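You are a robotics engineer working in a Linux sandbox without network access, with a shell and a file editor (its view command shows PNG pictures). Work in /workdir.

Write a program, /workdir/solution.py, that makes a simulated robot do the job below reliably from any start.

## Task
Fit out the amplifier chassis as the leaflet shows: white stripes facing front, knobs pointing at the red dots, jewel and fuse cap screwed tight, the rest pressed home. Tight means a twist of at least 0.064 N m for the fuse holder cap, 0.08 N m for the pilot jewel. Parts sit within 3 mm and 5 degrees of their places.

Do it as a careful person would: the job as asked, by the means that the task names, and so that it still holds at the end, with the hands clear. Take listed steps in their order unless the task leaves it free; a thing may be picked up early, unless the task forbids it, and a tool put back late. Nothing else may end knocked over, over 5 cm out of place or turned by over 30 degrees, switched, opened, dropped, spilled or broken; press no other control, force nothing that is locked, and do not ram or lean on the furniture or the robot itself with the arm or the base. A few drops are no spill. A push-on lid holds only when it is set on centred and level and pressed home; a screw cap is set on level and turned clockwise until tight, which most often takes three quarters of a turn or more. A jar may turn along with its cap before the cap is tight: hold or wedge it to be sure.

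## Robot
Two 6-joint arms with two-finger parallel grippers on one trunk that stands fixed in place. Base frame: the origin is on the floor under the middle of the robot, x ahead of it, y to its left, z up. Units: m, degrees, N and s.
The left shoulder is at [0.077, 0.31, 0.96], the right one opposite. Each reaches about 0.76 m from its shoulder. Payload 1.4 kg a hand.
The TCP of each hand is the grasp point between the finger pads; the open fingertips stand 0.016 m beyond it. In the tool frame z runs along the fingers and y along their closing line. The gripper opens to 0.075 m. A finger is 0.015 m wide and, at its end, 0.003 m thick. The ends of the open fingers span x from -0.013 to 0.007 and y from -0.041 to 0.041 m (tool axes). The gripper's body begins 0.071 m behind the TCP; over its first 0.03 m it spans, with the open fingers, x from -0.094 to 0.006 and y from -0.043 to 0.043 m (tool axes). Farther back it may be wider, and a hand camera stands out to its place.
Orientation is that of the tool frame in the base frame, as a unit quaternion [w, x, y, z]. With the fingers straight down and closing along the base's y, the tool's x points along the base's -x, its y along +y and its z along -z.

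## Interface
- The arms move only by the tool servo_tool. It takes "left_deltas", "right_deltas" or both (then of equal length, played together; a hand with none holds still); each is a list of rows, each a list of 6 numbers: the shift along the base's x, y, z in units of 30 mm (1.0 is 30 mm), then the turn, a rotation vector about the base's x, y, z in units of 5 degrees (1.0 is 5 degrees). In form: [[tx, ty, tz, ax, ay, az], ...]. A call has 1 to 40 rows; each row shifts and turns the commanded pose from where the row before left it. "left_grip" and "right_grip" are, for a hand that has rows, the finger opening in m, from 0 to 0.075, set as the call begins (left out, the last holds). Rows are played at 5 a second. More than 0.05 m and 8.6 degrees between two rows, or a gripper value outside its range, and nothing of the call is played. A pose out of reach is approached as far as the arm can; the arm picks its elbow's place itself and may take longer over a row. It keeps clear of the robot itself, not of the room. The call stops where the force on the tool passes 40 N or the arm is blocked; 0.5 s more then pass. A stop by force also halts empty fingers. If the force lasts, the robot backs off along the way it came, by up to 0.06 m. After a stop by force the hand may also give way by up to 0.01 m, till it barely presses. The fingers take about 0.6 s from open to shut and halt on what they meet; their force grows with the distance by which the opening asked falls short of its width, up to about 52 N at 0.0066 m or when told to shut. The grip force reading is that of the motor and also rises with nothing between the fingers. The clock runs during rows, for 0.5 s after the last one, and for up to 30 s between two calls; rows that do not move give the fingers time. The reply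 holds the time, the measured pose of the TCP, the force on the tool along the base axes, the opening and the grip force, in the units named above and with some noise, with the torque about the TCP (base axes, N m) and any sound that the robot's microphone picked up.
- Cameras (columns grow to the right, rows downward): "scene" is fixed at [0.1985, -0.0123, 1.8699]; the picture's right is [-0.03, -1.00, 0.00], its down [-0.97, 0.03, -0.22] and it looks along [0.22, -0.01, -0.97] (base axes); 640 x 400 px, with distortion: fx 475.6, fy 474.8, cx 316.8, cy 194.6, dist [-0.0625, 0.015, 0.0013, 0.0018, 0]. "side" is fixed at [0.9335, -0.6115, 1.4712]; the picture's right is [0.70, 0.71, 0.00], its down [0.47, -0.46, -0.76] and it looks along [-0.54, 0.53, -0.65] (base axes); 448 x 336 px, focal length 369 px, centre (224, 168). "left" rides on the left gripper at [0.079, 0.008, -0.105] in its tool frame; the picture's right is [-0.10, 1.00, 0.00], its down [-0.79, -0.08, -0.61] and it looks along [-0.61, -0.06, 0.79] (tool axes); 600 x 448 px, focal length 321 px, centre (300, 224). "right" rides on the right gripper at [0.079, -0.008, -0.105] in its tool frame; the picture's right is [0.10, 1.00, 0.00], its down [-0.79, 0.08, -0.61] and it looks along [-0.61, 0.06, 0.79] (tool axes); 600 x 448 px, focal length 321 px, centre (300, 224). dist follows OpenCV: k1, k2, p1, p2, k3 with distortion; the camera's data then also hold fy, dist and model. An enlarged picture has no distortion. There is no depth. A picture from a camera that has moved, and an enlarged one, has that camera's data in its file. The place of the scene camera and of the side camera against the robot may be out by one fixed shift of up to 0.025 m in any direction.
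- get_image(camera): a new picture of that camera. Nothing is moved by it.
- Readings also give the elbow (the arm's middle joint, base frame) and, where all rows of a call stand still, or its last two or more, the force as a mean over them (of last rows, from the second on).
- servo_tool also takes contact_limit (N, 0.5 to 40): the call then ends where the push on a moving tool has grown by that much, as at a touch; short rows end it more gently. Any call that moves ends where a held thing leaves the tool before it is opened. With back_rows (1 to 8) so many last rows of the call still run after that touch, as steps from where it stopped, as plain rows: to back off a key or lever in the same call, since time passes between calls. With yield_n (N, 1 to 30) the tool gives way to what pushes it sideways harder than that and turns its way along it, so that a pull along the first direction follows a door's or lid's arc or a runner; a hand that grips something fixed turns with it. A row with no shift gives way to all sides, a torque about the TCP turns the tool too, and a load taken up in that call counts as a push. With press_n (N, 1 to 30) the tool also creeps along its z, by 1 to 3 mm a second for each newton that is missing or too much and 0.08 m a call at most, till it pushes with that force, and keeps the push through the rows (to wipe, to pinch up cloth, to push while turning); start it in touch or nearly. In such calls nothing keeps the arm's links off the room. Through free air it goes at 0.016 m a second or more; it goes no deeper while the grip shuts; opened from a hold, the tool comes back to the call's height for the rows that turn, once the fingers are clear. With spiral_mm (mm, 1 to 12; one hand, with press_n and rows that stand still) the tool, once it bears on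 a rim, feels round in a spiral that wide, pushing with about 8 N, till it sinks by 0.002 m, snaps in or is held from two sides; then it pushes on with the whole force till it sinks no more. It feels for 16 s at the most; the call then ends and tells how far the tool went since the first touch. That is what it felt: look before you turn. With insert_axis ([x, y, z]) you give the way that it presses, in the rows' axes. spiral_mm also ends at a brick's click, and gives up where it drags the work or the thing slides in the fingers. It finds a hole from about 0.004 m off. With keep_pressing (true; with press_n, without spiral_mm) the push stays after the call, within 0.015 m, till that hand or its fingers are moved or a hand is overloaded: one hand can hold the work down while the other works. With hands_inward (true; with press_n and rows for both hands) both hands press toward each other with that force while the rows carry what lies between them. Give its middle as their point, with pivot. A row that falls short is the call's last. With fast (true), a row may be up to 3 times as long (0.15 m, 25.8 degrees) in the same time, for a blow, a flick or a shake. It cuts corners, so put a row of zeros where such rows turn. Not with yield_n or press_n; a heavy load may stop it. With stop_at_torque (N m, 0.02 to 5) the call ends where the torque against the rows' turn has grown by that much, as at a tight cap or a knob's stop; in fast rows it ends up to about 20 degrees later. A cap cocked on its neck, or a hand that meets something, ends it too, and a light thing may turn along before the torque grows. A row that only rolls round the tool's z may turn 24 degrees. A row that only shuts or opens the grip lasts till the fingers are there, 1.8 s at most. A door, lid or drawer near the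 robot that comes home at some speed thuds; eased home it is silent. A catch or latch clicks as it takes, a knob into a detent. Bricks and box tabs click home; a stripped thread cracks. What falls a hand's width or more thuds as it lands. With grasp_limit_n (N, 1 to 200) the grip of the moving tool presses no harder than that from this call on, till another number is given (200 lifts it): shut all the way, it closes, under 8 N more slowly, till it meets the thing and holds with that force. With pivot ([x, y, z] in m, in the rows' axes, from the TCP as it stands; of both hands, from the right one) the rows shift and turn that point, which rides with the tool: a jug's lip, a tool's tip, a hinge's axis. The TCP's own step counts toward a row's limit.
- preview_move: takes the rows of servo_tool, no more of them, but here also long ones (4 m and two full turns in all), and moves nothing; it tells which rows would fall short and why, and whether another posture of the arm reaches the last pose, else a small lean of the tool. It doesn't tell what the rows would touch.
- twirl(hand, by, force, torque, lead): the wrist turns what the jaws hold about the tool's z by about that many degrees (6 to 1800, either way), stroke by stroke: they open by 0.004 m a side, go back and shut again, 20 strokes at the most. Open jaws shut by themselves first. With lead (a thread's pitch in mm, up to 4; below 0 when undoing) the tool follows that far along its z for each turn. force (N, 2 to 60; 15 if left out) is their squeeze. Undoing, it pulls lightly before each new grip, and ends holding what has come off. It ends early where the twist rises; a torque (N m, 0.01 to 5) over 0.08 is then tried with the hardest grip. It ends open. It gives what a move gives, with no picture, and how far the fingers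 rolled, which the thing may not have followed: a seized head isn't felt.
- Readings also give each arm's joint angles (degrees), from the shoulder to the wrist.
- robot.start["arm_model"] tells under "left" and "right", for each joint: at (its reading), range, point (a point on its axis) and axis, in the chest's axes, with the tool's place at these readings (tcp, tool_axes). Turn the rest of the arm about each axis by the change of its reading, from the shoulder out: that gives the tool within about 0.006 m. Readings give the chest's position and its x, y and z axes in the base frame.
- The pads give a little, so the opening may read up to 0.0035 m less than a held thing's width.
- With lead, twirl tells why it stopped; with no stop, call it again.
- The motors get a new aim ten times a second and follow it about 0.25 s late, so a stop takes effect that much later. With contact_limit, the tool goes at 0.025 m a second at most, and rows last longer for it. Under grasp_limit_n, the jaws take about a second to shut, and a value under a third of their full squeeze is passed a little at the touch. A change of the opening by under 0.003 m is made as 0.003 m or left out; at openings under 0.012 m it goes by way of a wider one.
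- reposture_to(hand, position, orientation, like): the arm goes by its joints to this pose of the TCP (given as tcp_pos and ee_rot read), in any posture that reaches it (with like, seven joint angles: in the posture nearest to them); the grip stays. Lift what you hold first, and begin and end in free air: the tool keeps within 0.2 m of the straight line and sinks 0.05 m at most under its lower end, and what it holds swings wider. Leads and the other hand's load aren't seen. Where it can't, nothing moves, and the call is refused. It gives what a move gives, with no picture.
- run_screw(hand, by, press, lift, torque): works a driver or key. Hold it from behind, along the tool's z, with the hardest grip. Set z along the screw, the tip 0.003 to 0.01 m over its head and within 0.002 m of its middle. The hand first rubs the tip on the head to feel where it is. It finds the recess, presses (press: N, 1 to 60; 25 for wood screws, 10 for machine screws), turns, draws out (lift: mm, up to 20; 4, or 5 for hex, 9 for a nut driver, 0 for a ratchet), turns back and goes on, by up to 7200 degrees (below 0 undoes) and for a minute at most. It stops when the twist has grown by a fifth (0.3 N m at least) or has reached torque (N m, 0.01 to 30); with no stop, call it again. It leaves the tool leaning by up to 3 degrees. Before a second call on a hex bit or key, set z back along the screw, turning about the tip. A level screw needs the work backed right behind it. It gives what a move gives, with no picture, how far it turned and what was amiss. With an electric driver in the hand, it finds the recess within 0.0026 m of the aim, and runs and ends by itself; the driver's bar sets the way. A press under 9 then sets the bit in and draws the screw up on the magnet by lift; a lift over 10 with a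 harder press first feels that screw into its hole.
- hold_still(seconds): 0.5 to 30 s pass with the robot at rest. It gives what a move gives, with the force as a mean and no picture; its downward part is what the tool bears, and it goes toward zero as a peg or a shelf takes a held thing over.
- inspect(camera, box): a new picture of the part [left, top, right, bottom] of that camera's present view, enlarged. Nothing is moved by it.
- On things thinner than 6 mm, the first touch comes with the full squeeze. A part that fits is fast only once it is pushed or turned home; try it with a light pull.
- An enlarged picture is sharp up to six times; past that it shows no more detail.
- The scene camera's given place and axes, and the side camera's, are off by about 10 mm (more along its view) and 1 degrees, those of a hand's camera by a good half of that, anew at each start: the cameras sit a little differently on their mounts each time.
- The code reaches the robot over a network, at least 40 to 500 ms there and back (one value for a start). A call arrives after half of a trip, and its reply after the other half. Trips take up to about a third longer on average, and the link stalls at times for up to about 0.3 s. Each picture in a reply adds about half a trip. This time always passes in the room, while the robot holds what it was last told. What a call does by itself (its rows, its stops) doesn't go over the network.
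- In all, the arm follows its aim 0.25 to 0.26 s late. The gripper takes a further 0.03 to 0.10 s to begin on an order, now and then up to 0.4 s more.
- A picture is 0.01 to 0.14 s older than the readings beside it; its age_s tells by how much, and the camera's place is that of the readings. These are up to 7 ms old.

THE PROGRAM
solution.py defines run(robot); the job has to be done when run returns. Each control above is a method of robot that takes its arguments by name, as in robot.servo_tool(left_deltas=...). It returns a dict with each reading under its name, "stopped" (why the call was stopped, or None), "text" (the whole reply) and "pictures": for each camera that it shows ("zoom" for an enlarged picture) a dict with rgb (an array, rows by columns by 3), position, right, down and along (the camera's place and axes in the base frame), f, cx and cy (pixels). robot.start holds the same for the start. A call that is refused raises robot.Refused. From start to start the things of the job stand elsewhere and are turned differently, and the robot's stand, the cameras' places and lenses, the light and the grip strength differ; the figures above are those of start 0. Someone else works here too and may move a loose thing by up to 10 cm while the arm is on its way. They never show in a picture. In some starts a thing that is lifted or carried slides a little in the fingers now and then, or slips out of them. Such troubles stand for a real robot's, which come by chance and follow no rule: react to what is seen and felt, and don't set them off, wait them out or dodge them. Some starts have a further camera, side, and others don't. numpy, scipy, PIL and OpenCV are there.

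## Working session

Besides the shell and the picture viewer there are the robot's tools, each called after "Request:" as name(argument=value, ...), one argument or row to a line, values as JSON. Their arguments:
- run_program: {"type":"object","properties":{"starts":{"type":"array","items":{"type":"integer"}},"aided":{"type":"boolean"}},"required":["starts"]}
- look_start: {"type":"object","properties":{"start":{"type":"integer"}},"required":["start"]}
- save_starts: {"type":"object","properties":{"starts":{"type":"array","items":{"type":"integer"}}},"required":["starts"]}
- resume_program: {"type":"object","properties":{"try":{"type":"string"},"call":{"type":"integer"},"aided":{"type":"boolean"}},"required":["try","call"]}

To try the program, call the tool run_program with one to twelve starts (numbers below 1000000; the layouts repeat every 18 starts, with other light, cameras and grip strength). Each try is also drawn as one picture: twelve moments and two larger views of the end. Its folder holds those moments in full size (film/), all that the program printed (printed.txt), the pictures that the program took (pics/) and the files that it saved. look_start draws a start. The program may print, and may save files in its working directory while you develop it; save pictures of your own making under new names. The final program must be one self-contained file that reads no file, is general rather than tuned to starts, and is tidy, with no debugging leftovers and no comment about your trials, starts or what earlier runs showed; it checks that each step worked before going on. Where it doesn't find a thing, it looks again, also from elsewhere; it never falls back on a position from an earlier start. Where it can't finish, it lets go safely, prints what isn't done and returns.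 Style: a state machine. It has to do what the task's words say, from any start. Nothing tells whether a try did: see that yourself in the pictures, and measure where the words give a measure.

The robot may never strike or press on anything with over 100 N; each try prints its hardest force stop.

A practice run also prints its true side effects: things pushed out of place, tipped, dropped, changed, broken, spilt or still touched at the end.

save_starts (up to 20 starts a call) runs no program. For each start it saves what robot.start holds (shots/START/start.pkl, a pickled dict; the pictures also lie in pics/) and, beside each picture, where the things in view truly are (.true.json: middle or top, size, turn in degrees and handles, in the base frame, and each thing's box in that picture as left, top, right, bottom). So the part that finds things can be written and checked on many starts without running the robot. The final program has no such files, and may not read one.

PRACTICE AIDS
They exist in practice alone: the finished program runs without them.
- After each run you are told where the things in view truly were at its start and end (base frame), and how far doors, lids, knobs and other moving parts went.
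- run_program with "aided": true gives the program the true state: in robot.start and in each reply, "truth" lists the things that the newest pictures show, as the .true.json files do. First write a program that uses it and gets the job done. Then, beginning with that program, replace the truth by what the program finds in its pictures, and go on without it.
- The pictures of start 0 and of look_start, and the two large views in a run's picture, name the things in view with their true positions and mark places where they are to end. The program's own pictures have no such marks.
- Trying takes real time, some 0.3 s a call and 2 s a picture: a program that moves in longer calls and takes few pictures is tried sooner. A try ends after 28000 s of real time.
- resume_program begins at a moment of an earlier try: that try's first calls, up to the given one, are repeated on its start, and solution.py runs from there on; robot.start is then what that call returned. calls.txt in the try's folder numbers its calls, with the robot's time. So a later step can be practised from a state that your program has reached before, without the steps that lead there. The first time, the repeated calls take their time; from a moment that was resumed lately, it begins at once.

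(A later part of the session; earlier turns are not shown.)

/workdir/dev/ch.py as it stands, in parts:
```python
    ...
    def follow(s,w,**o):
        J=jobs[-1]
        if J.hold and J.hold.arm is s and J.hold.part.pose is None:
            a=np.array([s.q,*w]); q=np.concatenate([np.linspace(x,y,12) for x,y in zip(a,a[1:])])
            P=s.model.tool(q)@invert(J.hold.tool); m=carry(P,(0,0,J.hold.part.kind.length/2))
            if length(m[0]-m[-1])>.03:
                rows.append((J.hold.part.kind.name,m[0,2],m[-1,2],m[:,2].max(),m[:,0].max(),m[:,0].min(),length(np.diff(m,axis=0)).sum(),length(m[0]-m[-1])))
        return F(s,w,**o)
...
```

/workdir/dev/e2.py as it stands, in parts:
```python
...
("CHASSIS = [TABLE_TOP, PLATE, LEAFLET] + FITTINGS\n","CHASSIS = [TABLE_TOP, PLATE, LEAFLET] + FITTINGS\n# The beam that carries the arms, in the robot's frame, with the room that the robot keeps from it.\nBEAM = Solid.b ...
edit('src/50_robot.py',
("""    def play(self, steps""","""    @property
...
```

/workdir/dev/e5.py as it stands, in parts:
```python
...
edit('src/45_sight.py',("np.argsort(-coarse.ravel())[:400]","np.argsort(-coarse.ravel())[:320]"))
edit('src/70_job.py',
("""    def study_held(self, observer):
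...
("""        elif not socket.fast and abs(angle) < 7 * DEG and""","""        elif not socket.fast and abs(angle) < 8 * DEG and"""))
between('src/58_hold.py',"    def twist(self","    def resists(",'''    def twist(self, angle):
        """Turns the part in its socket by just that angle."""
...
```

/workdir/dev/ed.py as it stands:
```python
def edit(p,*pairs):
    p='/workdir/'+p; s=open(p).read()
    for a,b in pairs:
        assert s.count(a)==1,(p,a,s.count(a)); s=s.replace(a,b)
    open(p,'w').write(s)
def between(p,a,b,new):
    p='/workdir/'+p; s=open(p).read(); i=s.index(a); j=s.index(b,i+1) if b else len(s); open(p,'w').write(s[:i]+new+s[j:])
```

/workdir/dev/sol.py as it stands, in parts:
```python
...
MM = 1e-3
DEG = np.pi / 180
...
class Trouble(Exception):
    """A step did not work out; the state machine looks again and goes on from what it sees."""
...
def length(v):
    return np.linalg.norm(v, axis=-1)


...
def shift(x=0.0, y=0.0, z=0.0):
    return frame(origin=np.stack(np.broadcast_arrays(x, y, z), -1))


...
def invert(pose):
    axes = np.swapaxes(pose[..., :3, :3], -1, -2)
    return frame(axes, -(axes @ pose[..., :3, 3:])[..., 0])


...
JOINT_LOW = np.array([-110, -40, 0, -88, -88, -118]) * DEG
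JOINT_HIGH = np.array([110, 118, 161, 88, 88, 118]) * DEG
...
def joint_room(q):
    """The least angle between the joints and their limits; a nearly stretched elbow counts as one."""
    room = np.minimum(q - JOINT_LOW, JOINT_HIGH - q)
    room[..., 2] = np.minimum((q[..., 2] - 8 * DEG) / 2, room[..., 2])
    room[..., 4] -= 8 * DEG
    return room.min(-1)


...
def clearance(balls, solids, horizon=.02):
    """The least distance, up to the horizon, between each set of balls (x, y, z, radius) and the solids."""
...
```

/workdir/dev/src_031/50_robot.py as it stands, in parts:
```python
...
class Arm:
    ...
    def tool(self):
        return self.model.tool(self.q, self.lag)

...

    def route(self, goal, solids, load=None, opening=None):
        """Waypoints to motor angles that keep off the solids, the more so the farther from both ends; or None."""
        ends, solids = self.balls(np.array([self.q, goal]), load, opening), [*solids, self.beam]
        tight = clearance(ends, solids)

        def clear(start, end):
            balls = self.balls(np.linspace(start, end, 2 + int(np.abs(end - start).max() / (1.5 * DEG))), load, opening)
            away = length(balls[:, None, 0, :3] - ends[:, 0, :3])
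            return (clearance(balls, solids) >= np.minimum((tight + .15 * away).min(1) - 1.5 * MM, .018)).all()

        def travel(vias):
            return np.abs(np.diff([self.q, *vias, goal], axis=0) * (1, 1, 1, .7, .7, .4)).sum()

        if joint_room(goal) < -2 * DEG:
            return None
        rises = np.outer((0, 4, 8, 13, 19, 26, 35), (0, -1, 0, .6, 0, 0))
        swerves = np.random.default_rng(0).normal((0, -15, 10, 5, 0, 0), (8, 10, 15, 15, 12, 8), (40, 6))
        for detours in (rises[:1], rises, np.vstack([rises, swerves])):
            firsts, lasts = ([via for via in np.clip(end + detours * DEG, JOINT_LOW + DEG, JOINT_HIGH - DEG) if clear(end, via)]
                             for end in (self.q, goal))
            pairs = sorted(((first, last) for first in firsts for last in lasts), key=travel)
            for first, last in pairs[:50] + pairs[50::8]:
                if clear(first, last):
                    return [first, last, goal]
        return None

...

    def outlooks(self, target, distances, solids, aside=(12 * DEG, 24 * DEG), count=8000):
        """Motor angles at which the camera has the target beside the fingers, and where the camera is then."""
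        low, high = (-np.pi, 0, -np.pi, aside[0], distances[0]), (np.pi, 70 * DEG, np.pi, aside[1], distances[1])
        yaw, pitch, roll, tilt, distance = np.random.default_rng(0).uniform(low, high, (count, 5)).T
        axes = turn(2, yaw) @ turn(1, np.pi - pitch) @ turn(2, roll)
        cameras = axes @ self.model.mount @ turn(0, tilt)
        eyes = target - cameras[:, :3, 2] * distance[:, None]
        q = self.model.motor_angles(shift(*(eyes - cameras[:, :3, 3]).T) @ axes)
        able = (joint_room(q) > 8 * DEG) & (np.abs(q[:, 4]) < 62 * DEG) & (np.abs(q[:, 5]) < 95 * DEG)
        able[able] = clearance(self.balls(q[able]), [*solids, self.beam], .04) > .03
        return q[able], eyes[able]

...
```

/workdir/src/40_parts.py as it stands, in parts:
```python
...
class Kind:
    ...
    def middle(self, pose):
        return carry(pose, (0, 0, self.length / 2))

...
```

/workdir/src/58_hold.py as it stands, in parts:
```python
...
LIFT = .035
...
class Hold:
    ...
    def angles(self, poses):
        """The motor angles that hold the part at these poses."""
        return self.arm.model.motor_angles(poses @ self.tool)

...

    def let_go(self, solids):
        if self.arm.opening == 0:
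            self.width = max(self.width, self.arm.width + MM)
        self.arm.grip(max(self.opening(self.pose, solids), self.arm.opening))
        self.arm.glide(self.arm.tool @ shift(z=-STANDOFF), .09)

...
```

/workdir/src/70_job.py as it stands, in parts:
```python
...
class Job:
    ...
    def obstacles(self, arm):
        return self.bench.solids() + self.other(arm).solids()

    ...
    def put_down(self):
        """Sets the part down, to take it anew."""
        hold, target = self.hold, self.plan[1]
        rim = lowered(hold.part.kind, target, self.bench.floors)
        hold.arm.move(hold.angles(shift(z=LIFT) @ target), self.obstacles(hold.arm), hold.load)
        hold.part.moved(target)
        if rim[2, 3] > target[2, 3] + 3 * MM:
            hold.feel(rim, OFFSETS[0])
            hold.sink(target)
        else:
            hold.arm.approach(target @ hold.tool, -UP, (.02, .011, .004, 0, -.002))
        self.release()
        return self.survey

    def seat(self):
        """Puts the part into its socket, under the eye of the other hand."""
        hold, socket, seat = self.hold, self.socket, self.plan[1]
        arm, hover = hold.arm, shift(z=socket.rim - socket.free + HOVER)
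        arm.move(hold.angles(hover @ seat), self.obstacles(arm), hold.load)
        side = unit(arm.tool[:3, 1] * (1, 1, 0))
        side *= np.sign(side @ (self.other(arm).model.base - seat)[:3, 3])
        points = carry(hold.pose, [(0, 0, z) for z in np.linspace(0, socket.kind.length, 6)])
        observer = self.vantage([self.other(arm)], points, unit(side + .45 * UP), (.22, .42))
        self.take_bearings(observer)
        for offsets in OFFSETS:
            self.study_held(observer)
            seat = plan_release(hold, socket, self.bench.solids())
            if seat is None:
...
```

```bash
cd /workdir/dev; cat ed.py; sed -n 76,136p ../src/10_kin.py; cat drops.py; cat log.py | head -60; cat build.py
```

```text
def edit(p,*pairs):
    p='/workdir/'+p; s=open(p).read()
    for a,b in pairs:
        assert s.count(a)==1,(p,a,s.count(a)); s=s.replace(a,b)
    open(p,'w').write(s)
def between(p,a,b,new):
    p='/workdir/'+p; s=open(p).read(); i=s.index(a); j=s.index(b,i+1) if b else len(s); open(p,'w').write(s[:i]+new+s[j:])
    return torques


class ArmModel:
    """How the true arm differs from its readings, fitted to sightings of the chassis.

    The 30 numbers: the arm's base, the joints' zeros, the camera's mount, the joints' give under
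    the arm's weight and their play under it.
    """
    MEAN = np.r_[np.zeros(18), np.array([0, .07, 0, .3, .25, 0, 0, 0, 0, .04, .07, .14]) * DEG]
    SPREAD = np.r_[.04, .04, .03, np.array([1.2, 1.2, 2.5, 1.2, 1, 1, 1.5, 2, 2]) * DEG, .003, .003, .005,
                   np.array([.5, .5, .5, .001, .03, .05, .15, .2, .001, .001, .001, .001, .03, .04, .05]) * DEG]
    BACKLASH = np.array([.095, 0, 0, 0, .03, .02]) * DEG

    def __init__(self, base, mount):
        self.nominal_base, self.nominal_mount = base, mount
        self.values = self.MEAN.copy()
        self.sightings = []

    @property
    def base(self):
        return self.nominal_base @ nudge(self.values[:6])

    @property
    def mount(self):
        return self.nominal_mount @ nudge(self.values[12:18])

    def joint_error(self, torques):
        return self.values[6:12] + self.values[18:24] * torques + self.values[24:] * np.tanh(torques / .05)

    def tool(self, q, lag=0.0):
        """True tool pose at the motor angles q, the links lagging by `lag` within their backlash."""
        return self.base @ forward(q - lag + self.joint_error(gravity_torques(q)))

    def motor_angles(self, tool, exact=True):
        q = inverse(invert(self.base) @ tool)
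        rough = q - self.values[6:12]
        return q - self.joint_error(gravity_torques(rough)) if exact else rough

    def reframe(self, motion):
        """Takes the model over into another frame."""
        self.nominal_base = motion @ self.nominal_base
        self.sightings = [(q, torques, seen @ invert(motion), weight) for q, torques, seen, weight in self.sightings]

    def learn(self, q, lag, camera, covariance):
        """Takes in a true pose of the hand camera, with its covariance in the camera's own axes."""
        noise = np.diag(np.r_[[.3 * MM] * 3, [.05 * DEG] * 3] ** 2)
        weight = np.linalg.cholesky(np.linalg.inv(covariance + noise)).T
        self.sightings.append((q - lag, gravity_torques(q), invert(camera), weight))
        angles, torques, seen, weights = map(np.array, zip(*self.sightings[:16], *self.sightings[16:][-50:]))

        def misfit(scaled):
            self.values = self.MEAN + scaled * self.SPREAD
            off = seen @ self.base @ forward(angles + self.joint_error(torques)) @ self.mount
            six = np.c_[off[:, :3, 3], (off[:, [2, 0, 1], [1, 2, 0]] - off[:, [1, 2, 0], [2, 0, 1]]) / 2]
            errors = (weights @ six[..., None]).ravel()
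            return np.r_[errors / (1 + (errors / 3) ** 2) ** .25, scaled]

        misfit(least_squares(misfit, (self.values - self.MEAN) / self.SPREAD, max_nfev=12, ftol=1e-3).x)


# harness: every part slips out once on its first carry
PATIENCE=50
_rng=np.random.default_rng(START); _state=dict(part=None,left=0,done=set())
_play=Arm.play; _vantage=Job.vantage
def _slip(arm,rows,hold):
    _state['done'].add(hold.part); _state['part']=None
    trace('SLIP',hold.part.kind.name,(hold.part.kind.middle(hold.pose)/MM).round(),hold.pose[:3,2].round(2),'#',ROBOT.n)
    try: _play(arm,rows,min(arm.width+.008,.075))
    except Stopped: pass
    _play(arm,[np.zeros(6)]*2,0)
    if not hold.loaded:
        ROBOT.hold_still(seconds=1)
        raise Stopped('the held thing left the tool')
def _carrying():
    hold=ROBOT.job.hold
    if hold and hold.part.pose is None and hold.part not in _state['done'] and hold.arm.opening==0:
        if _state['part'] is not hold.part: _state['part']=hold.part; _state['left']=int(_rng.integers(3,36))
        return hold
def _play2(self,steps,grip=None,**o):
    hold=_carrying()
    if hold and hold.arm is self and grip is None:
        k=_state['left']; steps=list(steps)
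        if k<len(steps):
            if k>0: _play(self,steps[:k],**o)
            _slip(self,steps[k:k+1],hold)
            if steps[k+1:]: _play(self,steps[k+1:],**o)
            return
        _state['left']-=len(steps)
    _play(self,steps,grip,**o)
Arm.play=_play2
def _vantage2(self,*a,**k):
    hold=_carrying()
    if hold: _slip(hold.arm,[np.zeros(6)],hold)
    return _vantage(self,*a,**k)
Job.vantage=_vantage2
_finish=Job.finish; _run=Job.run
def _run2(self):
    while self.socket:
        _run(self)
        if self.socket:
            kind=self.socket.kind
            trace('GAVE UP',kind.name,[((t['p']/MM).round().tolist(),t['tilt']) for t in truths() if t['name']==kind.name],'#',ROBOT.n)
            self.scene.take(self.scene.whole.centre,1.6)
            self.socket.done=True; self.calibrate=self.survey; self.unseen=None; self.hold=None
            for part in self.bench.lost(kind)[:1]: self.bench.parts.remove(part)
Job.run=_run2
Job.finish=lambda self:(globals().__setitem__('_p',print),globals().__setitem__('print',lambda *a:None),_finish(self),globals().__setitem__('print',_p))
import pickle, time, os, re
np.set_printoptions(precision=4,suppress=True,linewidth=170)
_T=open('trace.txt','w'); _R=open('records.pkl','wb'); ROBOT=None
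def trace(*a):
    print(*a,file=_T,flush=True)
class Logged:
    def __init__(s,r): s._r=r; s.start=r.start; s.Refused=r.Refused; s.n=0; s.t=0; s.truth=r.start.get('truth'); s.known={}; s.job=None
    def __getattr__(s,name):
        def f(**k):
            r=getattr(s._r,name)(**k); s.n+=1; s.t=r.get('t',s.t)
            if name=='inspect':
                s.truth=r.get('truth'); s.known[id(r['pictures']['zoom']['rgb'])]=s.n
            if 'heard' in r['text']: trace('   >>> #',s.n,[l for l in r['text'].splitlines() if 'heard' in l])
            return r
        return f
def truths():
    yc=round(-ROBOT.job.arms[0].model.base[1,3]/.05+6)*.05
    return [dict(t,p=np.array(t['centre'])-(.585,yc,.798)) for t in ROBOT.truth or []]
def record(name,kind,guess,match,pictures,**more):
    near=None; text=f'  {name} {kind.name}'
    if match:
        m=kind.middle(match.pose); text+=f' {(m/MM).round(1)} ax {match.pose[:3,2].round(2)} e{match.edges:.2f} c{match.colours:.2f} s{match.share:.2f}'
        if guess is not None: text+=f' moved {((m-kind.middle(guess))/MM).round(1)} {length(gap(guess,match.pose)[3:])/DEG:.0f}d'
        ts=[t for t in truths() if t['name']==kind.name]
        if ts:
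            near=min(ts,key=lambda t:length(t['p']-m)); text+=f' ERR {((m-near["p"])/MM).round(1)} tilt {np.degrees(np.arccos(match.pose[2,2])):.0f}/{near["tilt"]} yaw {near["yaw"]}'
    else: text+=' none'
    trace(text)
    pics=[]
    for p in pictures:
        if not hasattr(p,'tag'):
            p.tag=ROBOT.known.get(id(p.view.rgb)) if p.view.rgb.shape[1]<=640 else None
            if p.tag is None: p.tag=f'map{ROBOT.n}.jpg'; cv2.imwrite(p.tag,p.view.rgb[...,::-1],[1,92])
        pics.append(dict(tag=p.tag,focal=p.view.focal,centre=p.view.centre,pose=p.view.pose,white=p.white,balls=p.balls))
    if 'solids' in more: more['solids']=[(s.pose,s.half,s.radius) for s in more['solids']]
    pickle.dump(dict(name=name,kind=kind.name,n=ROBOT.n,guess=guess,match=match and vars(match),pics=pics,truth=near,truths=truths(),**more),_R); _R.flush()
START=int(re.findall(r'start(\d+)',os.getcwd())[-1])
def run(robot):
    global ROBOT
    ROBOT=Logged(robot); job=ROBOT.job=Job(ROBOT)
    only=ONLY.get(START)
    if only is not None: job.bench.sockets=[job.bench.sockets[i] for i in only]
    try: job.run()
    except Exception:
        import traceback; trace(traceback.format_exc()); print(traceback.format_exc()[-400:])
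    trace('END',ROBOT.n,ROBOT.t,'cpu',round(time.process_time()))
ONLY={}
"""build.py [main.py] : concatenates src/ (+ dev logging unless 'final') into solution.py and dev/sol.py"""
import sys,glob,base64,zlib,textwrap,re,numpy as np
def source():
    s=''.join(open(f).read() for f in sorted(glob.glob('/workdir/src/*.py')))
    ink=np.load('/workdir/dev/ink_b.npy')>.45
    b=base64.b64encode(zlib.compress(np.packbits(ink).tobytes(),9)).decode()
    s=s.replace('@@LETTERING@@','\n'.join(textwrap.wrap(b,116)))
    for m in set(re.findall(r'@@(\w+)@@',s)): s=s.replace(f'@@{m}@@',open(f'/workdir/dev/{m}.txt').read().strip())
    return s
if __name__=='__main__':
    s=source(); open('/workdir/dev/sol.py','w').write(s)
    if sys.argv[1:]==['final']:
        s=''.join(l for l in s.splitlines(True) if '#DEV' not in l)
        s=re.sub(r'\n{4,}','\n\n\n',s); open('/workdir/solution.py','w').write(s.rstrip()+'\n')
    elif sys.argv[1:]:
        for f in sys.argv[1:]: s+='\n'+open('/workdir/dev/'+f).read()
        open('/workdir/solution.py','w').write(s)
    print(len(s.splitlines()),'lines')
```

```bash
cd /workdir/dev; cp -r ../src src_033; cat > e_1.py <<'E'
from ed import *
between('src/50_robot.py','    def route(self, goal','    def outlooks','''    def route(self, goal, solids, load=None, opening=None, preferred=()):
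        """Waypoints to motor angles that keep off the solids, the more so the farther from both ends; or None."""
        ends, solids = self.balls(np.array([self.q, goal]), load, opening), [*solids, self.beam]
        tight = clearance(ends, solids)

        def clear(*vias, margin=.018):
            q = [np.linspace(a, b, 2 + int(np.abs(b - a).max() / (1.5 * DEG))) for a, b in zip(vias, vias[1:])]
            balls = self.balls(np.concatenate(q), load, opening)
            away = length(balls[:, None, 0, :3] - ends[:, 0, :3])
            return (clearance(balls, solids, .03) >= np.minimum((tight + .15 * away).min(1) - 1.5 * MM, margin)).all()

        def travel(vias):
            return np.abs(np.diff([self.q, *vias, goal], axis=0) * (1, 1, 1, .7, .7, .4)).sum()

        if joint_room(goal) < -2 * DEG:
            return None
        for vias in preferred:
            if joint_room(vias).min() > DEG and clear(self.q, *vias, goal, margin=.028):
                return [*vias, goal]
        rises = np.outer((0, 4, 8, 13, 19, 26, 35), (0, -1, 0, .6, 0, 0))
        swerves = np.random.default_rng(0).normal((0, -15, 10, 5, 0, 0), (8, 10, 15, 15, 12, 8), (40, 6))
        for detours in (rises[:1], rises, np.vstack([rises, swerves])):
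            firsts, lasts = ([via for via in np.clip(end + detours * DEG, JOINT_LOW + DEG, JOINT_HIGH - DEG) if clear(end, via)]
                             for end in (self.q, goal))
            pairs = sorted(((first, last) for first in firsts for last in lasts), key=travel)
            for first, last in pairs[:50] + pairs[50::8]:
                if clear(first, last):
                    return [first, last, goal]
        return None

    def move(self, goal, solids, load=None, opening=None, preferred=()):
        route = self.route(goal, solids, load, opening, preferred)
        if not route:
            raise Trouble("no clear way for the arm")
        self.follow(route, grip=opening)

''')
edit('src/58_hold.py',('''    def let_go(self, solids):''','''    def carry_to(self, pose, solids):
        """Takes the part to a pose, if possible along a low arch, from which it would not fall far."""
        arm, goal, along = self.arm, self.angles(pose), np.linspace(0, 1, 13)[:, None]
        poses = arm.model.tool(arm.q + along * (goal - arm.q)) @ invert(self.tool)
        middles = self.part.kind.middle(poses)
        straighten = middles[0] + along * (middles[-1] - middles[0]) - middles
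        bulges = [np.sqrt(4 * along * (1 - along)) * (x, 0, z) for z in np.arange(.015, .14, .02) for x in (0, -.05, .05, -.1)]
        arm.move(goal, solids, self.load, preferred=[self.angles(shift(*(straighten + bulge).T) @ poses)[1:-1] for bulge in bulges])

    def let_go(self, solids):'''))
edit('src/70_job.py',('hold.arm.move(hold.angles(shift(z=LIFT) @ target), self.obstacles(hold.arm), hold.load)','hold.carry_to(shift(z=LIFT) @ target, self.obstacles(hold.arm))'),
('''        arm.move(hold.angles(hover @ seat), self.obstacles(arm), hold.load)
        side =''','''        hold.carry_to(hover @ seat, self.obstacles(arm))
        side ='''))
E
python3 e_1.py; grep -n "def middle" -A3 ../src/40_parts.py; cd ..; python3 dev/build.py log.py; cd dev; export OMP_NUM_THREADS=1 OPENBLAS_NUM_THREADS=1; time python3 ch.py 0 19 20 21 22 23 24 25 2>&1 | tail -22
```

```text
99:    def middle(self, pose):
100-        return carry(pose, (0, 0, self.length / 2))
101-
102-    def flipped(self, pose):
2503 lines
0 done 17 t=1841 calls 972 cpu 53 calibrate:73 survey:131 choose:7 pick:262 put_down:50 seat:715 inspect:51 fasten:316 tick_off:0 screw:226
19 done 17 t=1830 calls 959 cpu 52 calibrate:74 survey:142 choose:5 pick:260 put_down:49 seat:716 inspect:52 fasten:293 tick_off:0 screw:229
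20 done 17 t=1819 calls 965 cpu 56 calibrate:75 survey:136 choose:4 pick:261 seat:711 inspect:51 fasten:292 tick_off:0 put_down:47 screw:233
21 done 17 t=1884 calls 987 cpu 64 calibrate:73 survey:163 choose:5 pick:298 put_down:69 seat:711 inspect:60 fasten:249 tick_off:0 drag:19 screw:227
22 done 17 t=1802 calls 946 cpu 49 calibrate:73 survey:129 choose:6 pick:253 seat:709 inspect:53 fasten:306 tick_off:0 put_down:36 screw:226
23 done 17 t=1809 calls 946 cpu 55 calibrate:73 survey:142 choose:3 pick:267 seat:710 inspect:56 fasten:276 tick_off:0 put_down:46 screw:226
24 done 17 t=1819 calls 948 cpu 52 calibrate:78 survey:140 choose:4 pick:279 put_down:63 seat:713 inspect:51 fasten:257 tick_off:0 screw:223
25 done 17 t=1778 calls 922 cpu 49 calibrate:73 survey:131 choose:5 pick:251 put_down:38 seat:706 inspect:56 fasten:282 tick_off:0 screw:226
can capacitor    n  8 ends [23. 74.] top med 78 max 78  xmax -12 xmin -102 path 245 chord 242
rectifier tube   n 13 ends [ 5. 52.] top med 114 max 254  xmax 68 xmin -215 path 474 chord 362
power tube       n 23 ends [ 6. 52.] top med 96 max 231  xmax 109 xmin -243 path 430 chord 332
tube shield      n 40 ends [-5. 61.] top med 108 max 196  xmax 111 xmin -249 path 384 chord 327
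pilot jewel      n  8 ends [ 7. 47.] top med 52 max 67  xmax -62 xmin -238 path 479 chord 443
pointer knob     n 24 ends [ 2. 44.] top med 48 max 48  xmax -56 xmin -170 path 304 chord 237
preamp tube      n 29 ends [-9. 46.] top med 73 max 143  xmax 57 xmin -264 path 461 chord 411
fuse holder cap  n  8 ends [ 3. 41.] top med 46 max 46  xmax -68 xmin -215 path 456 chord 432
pilot bulb       n  8 ends [-3. 44.] top med 48 max 63  xmax -62 xmin -157 path 430 chord 409
mains fuse       n  8 ends [-2. 47.] top med 51 max 51  xmax -68 xmin -164 path 430 chord 403
real	3m47.722s
user	6m52.622s
sys	0m21.715s
```

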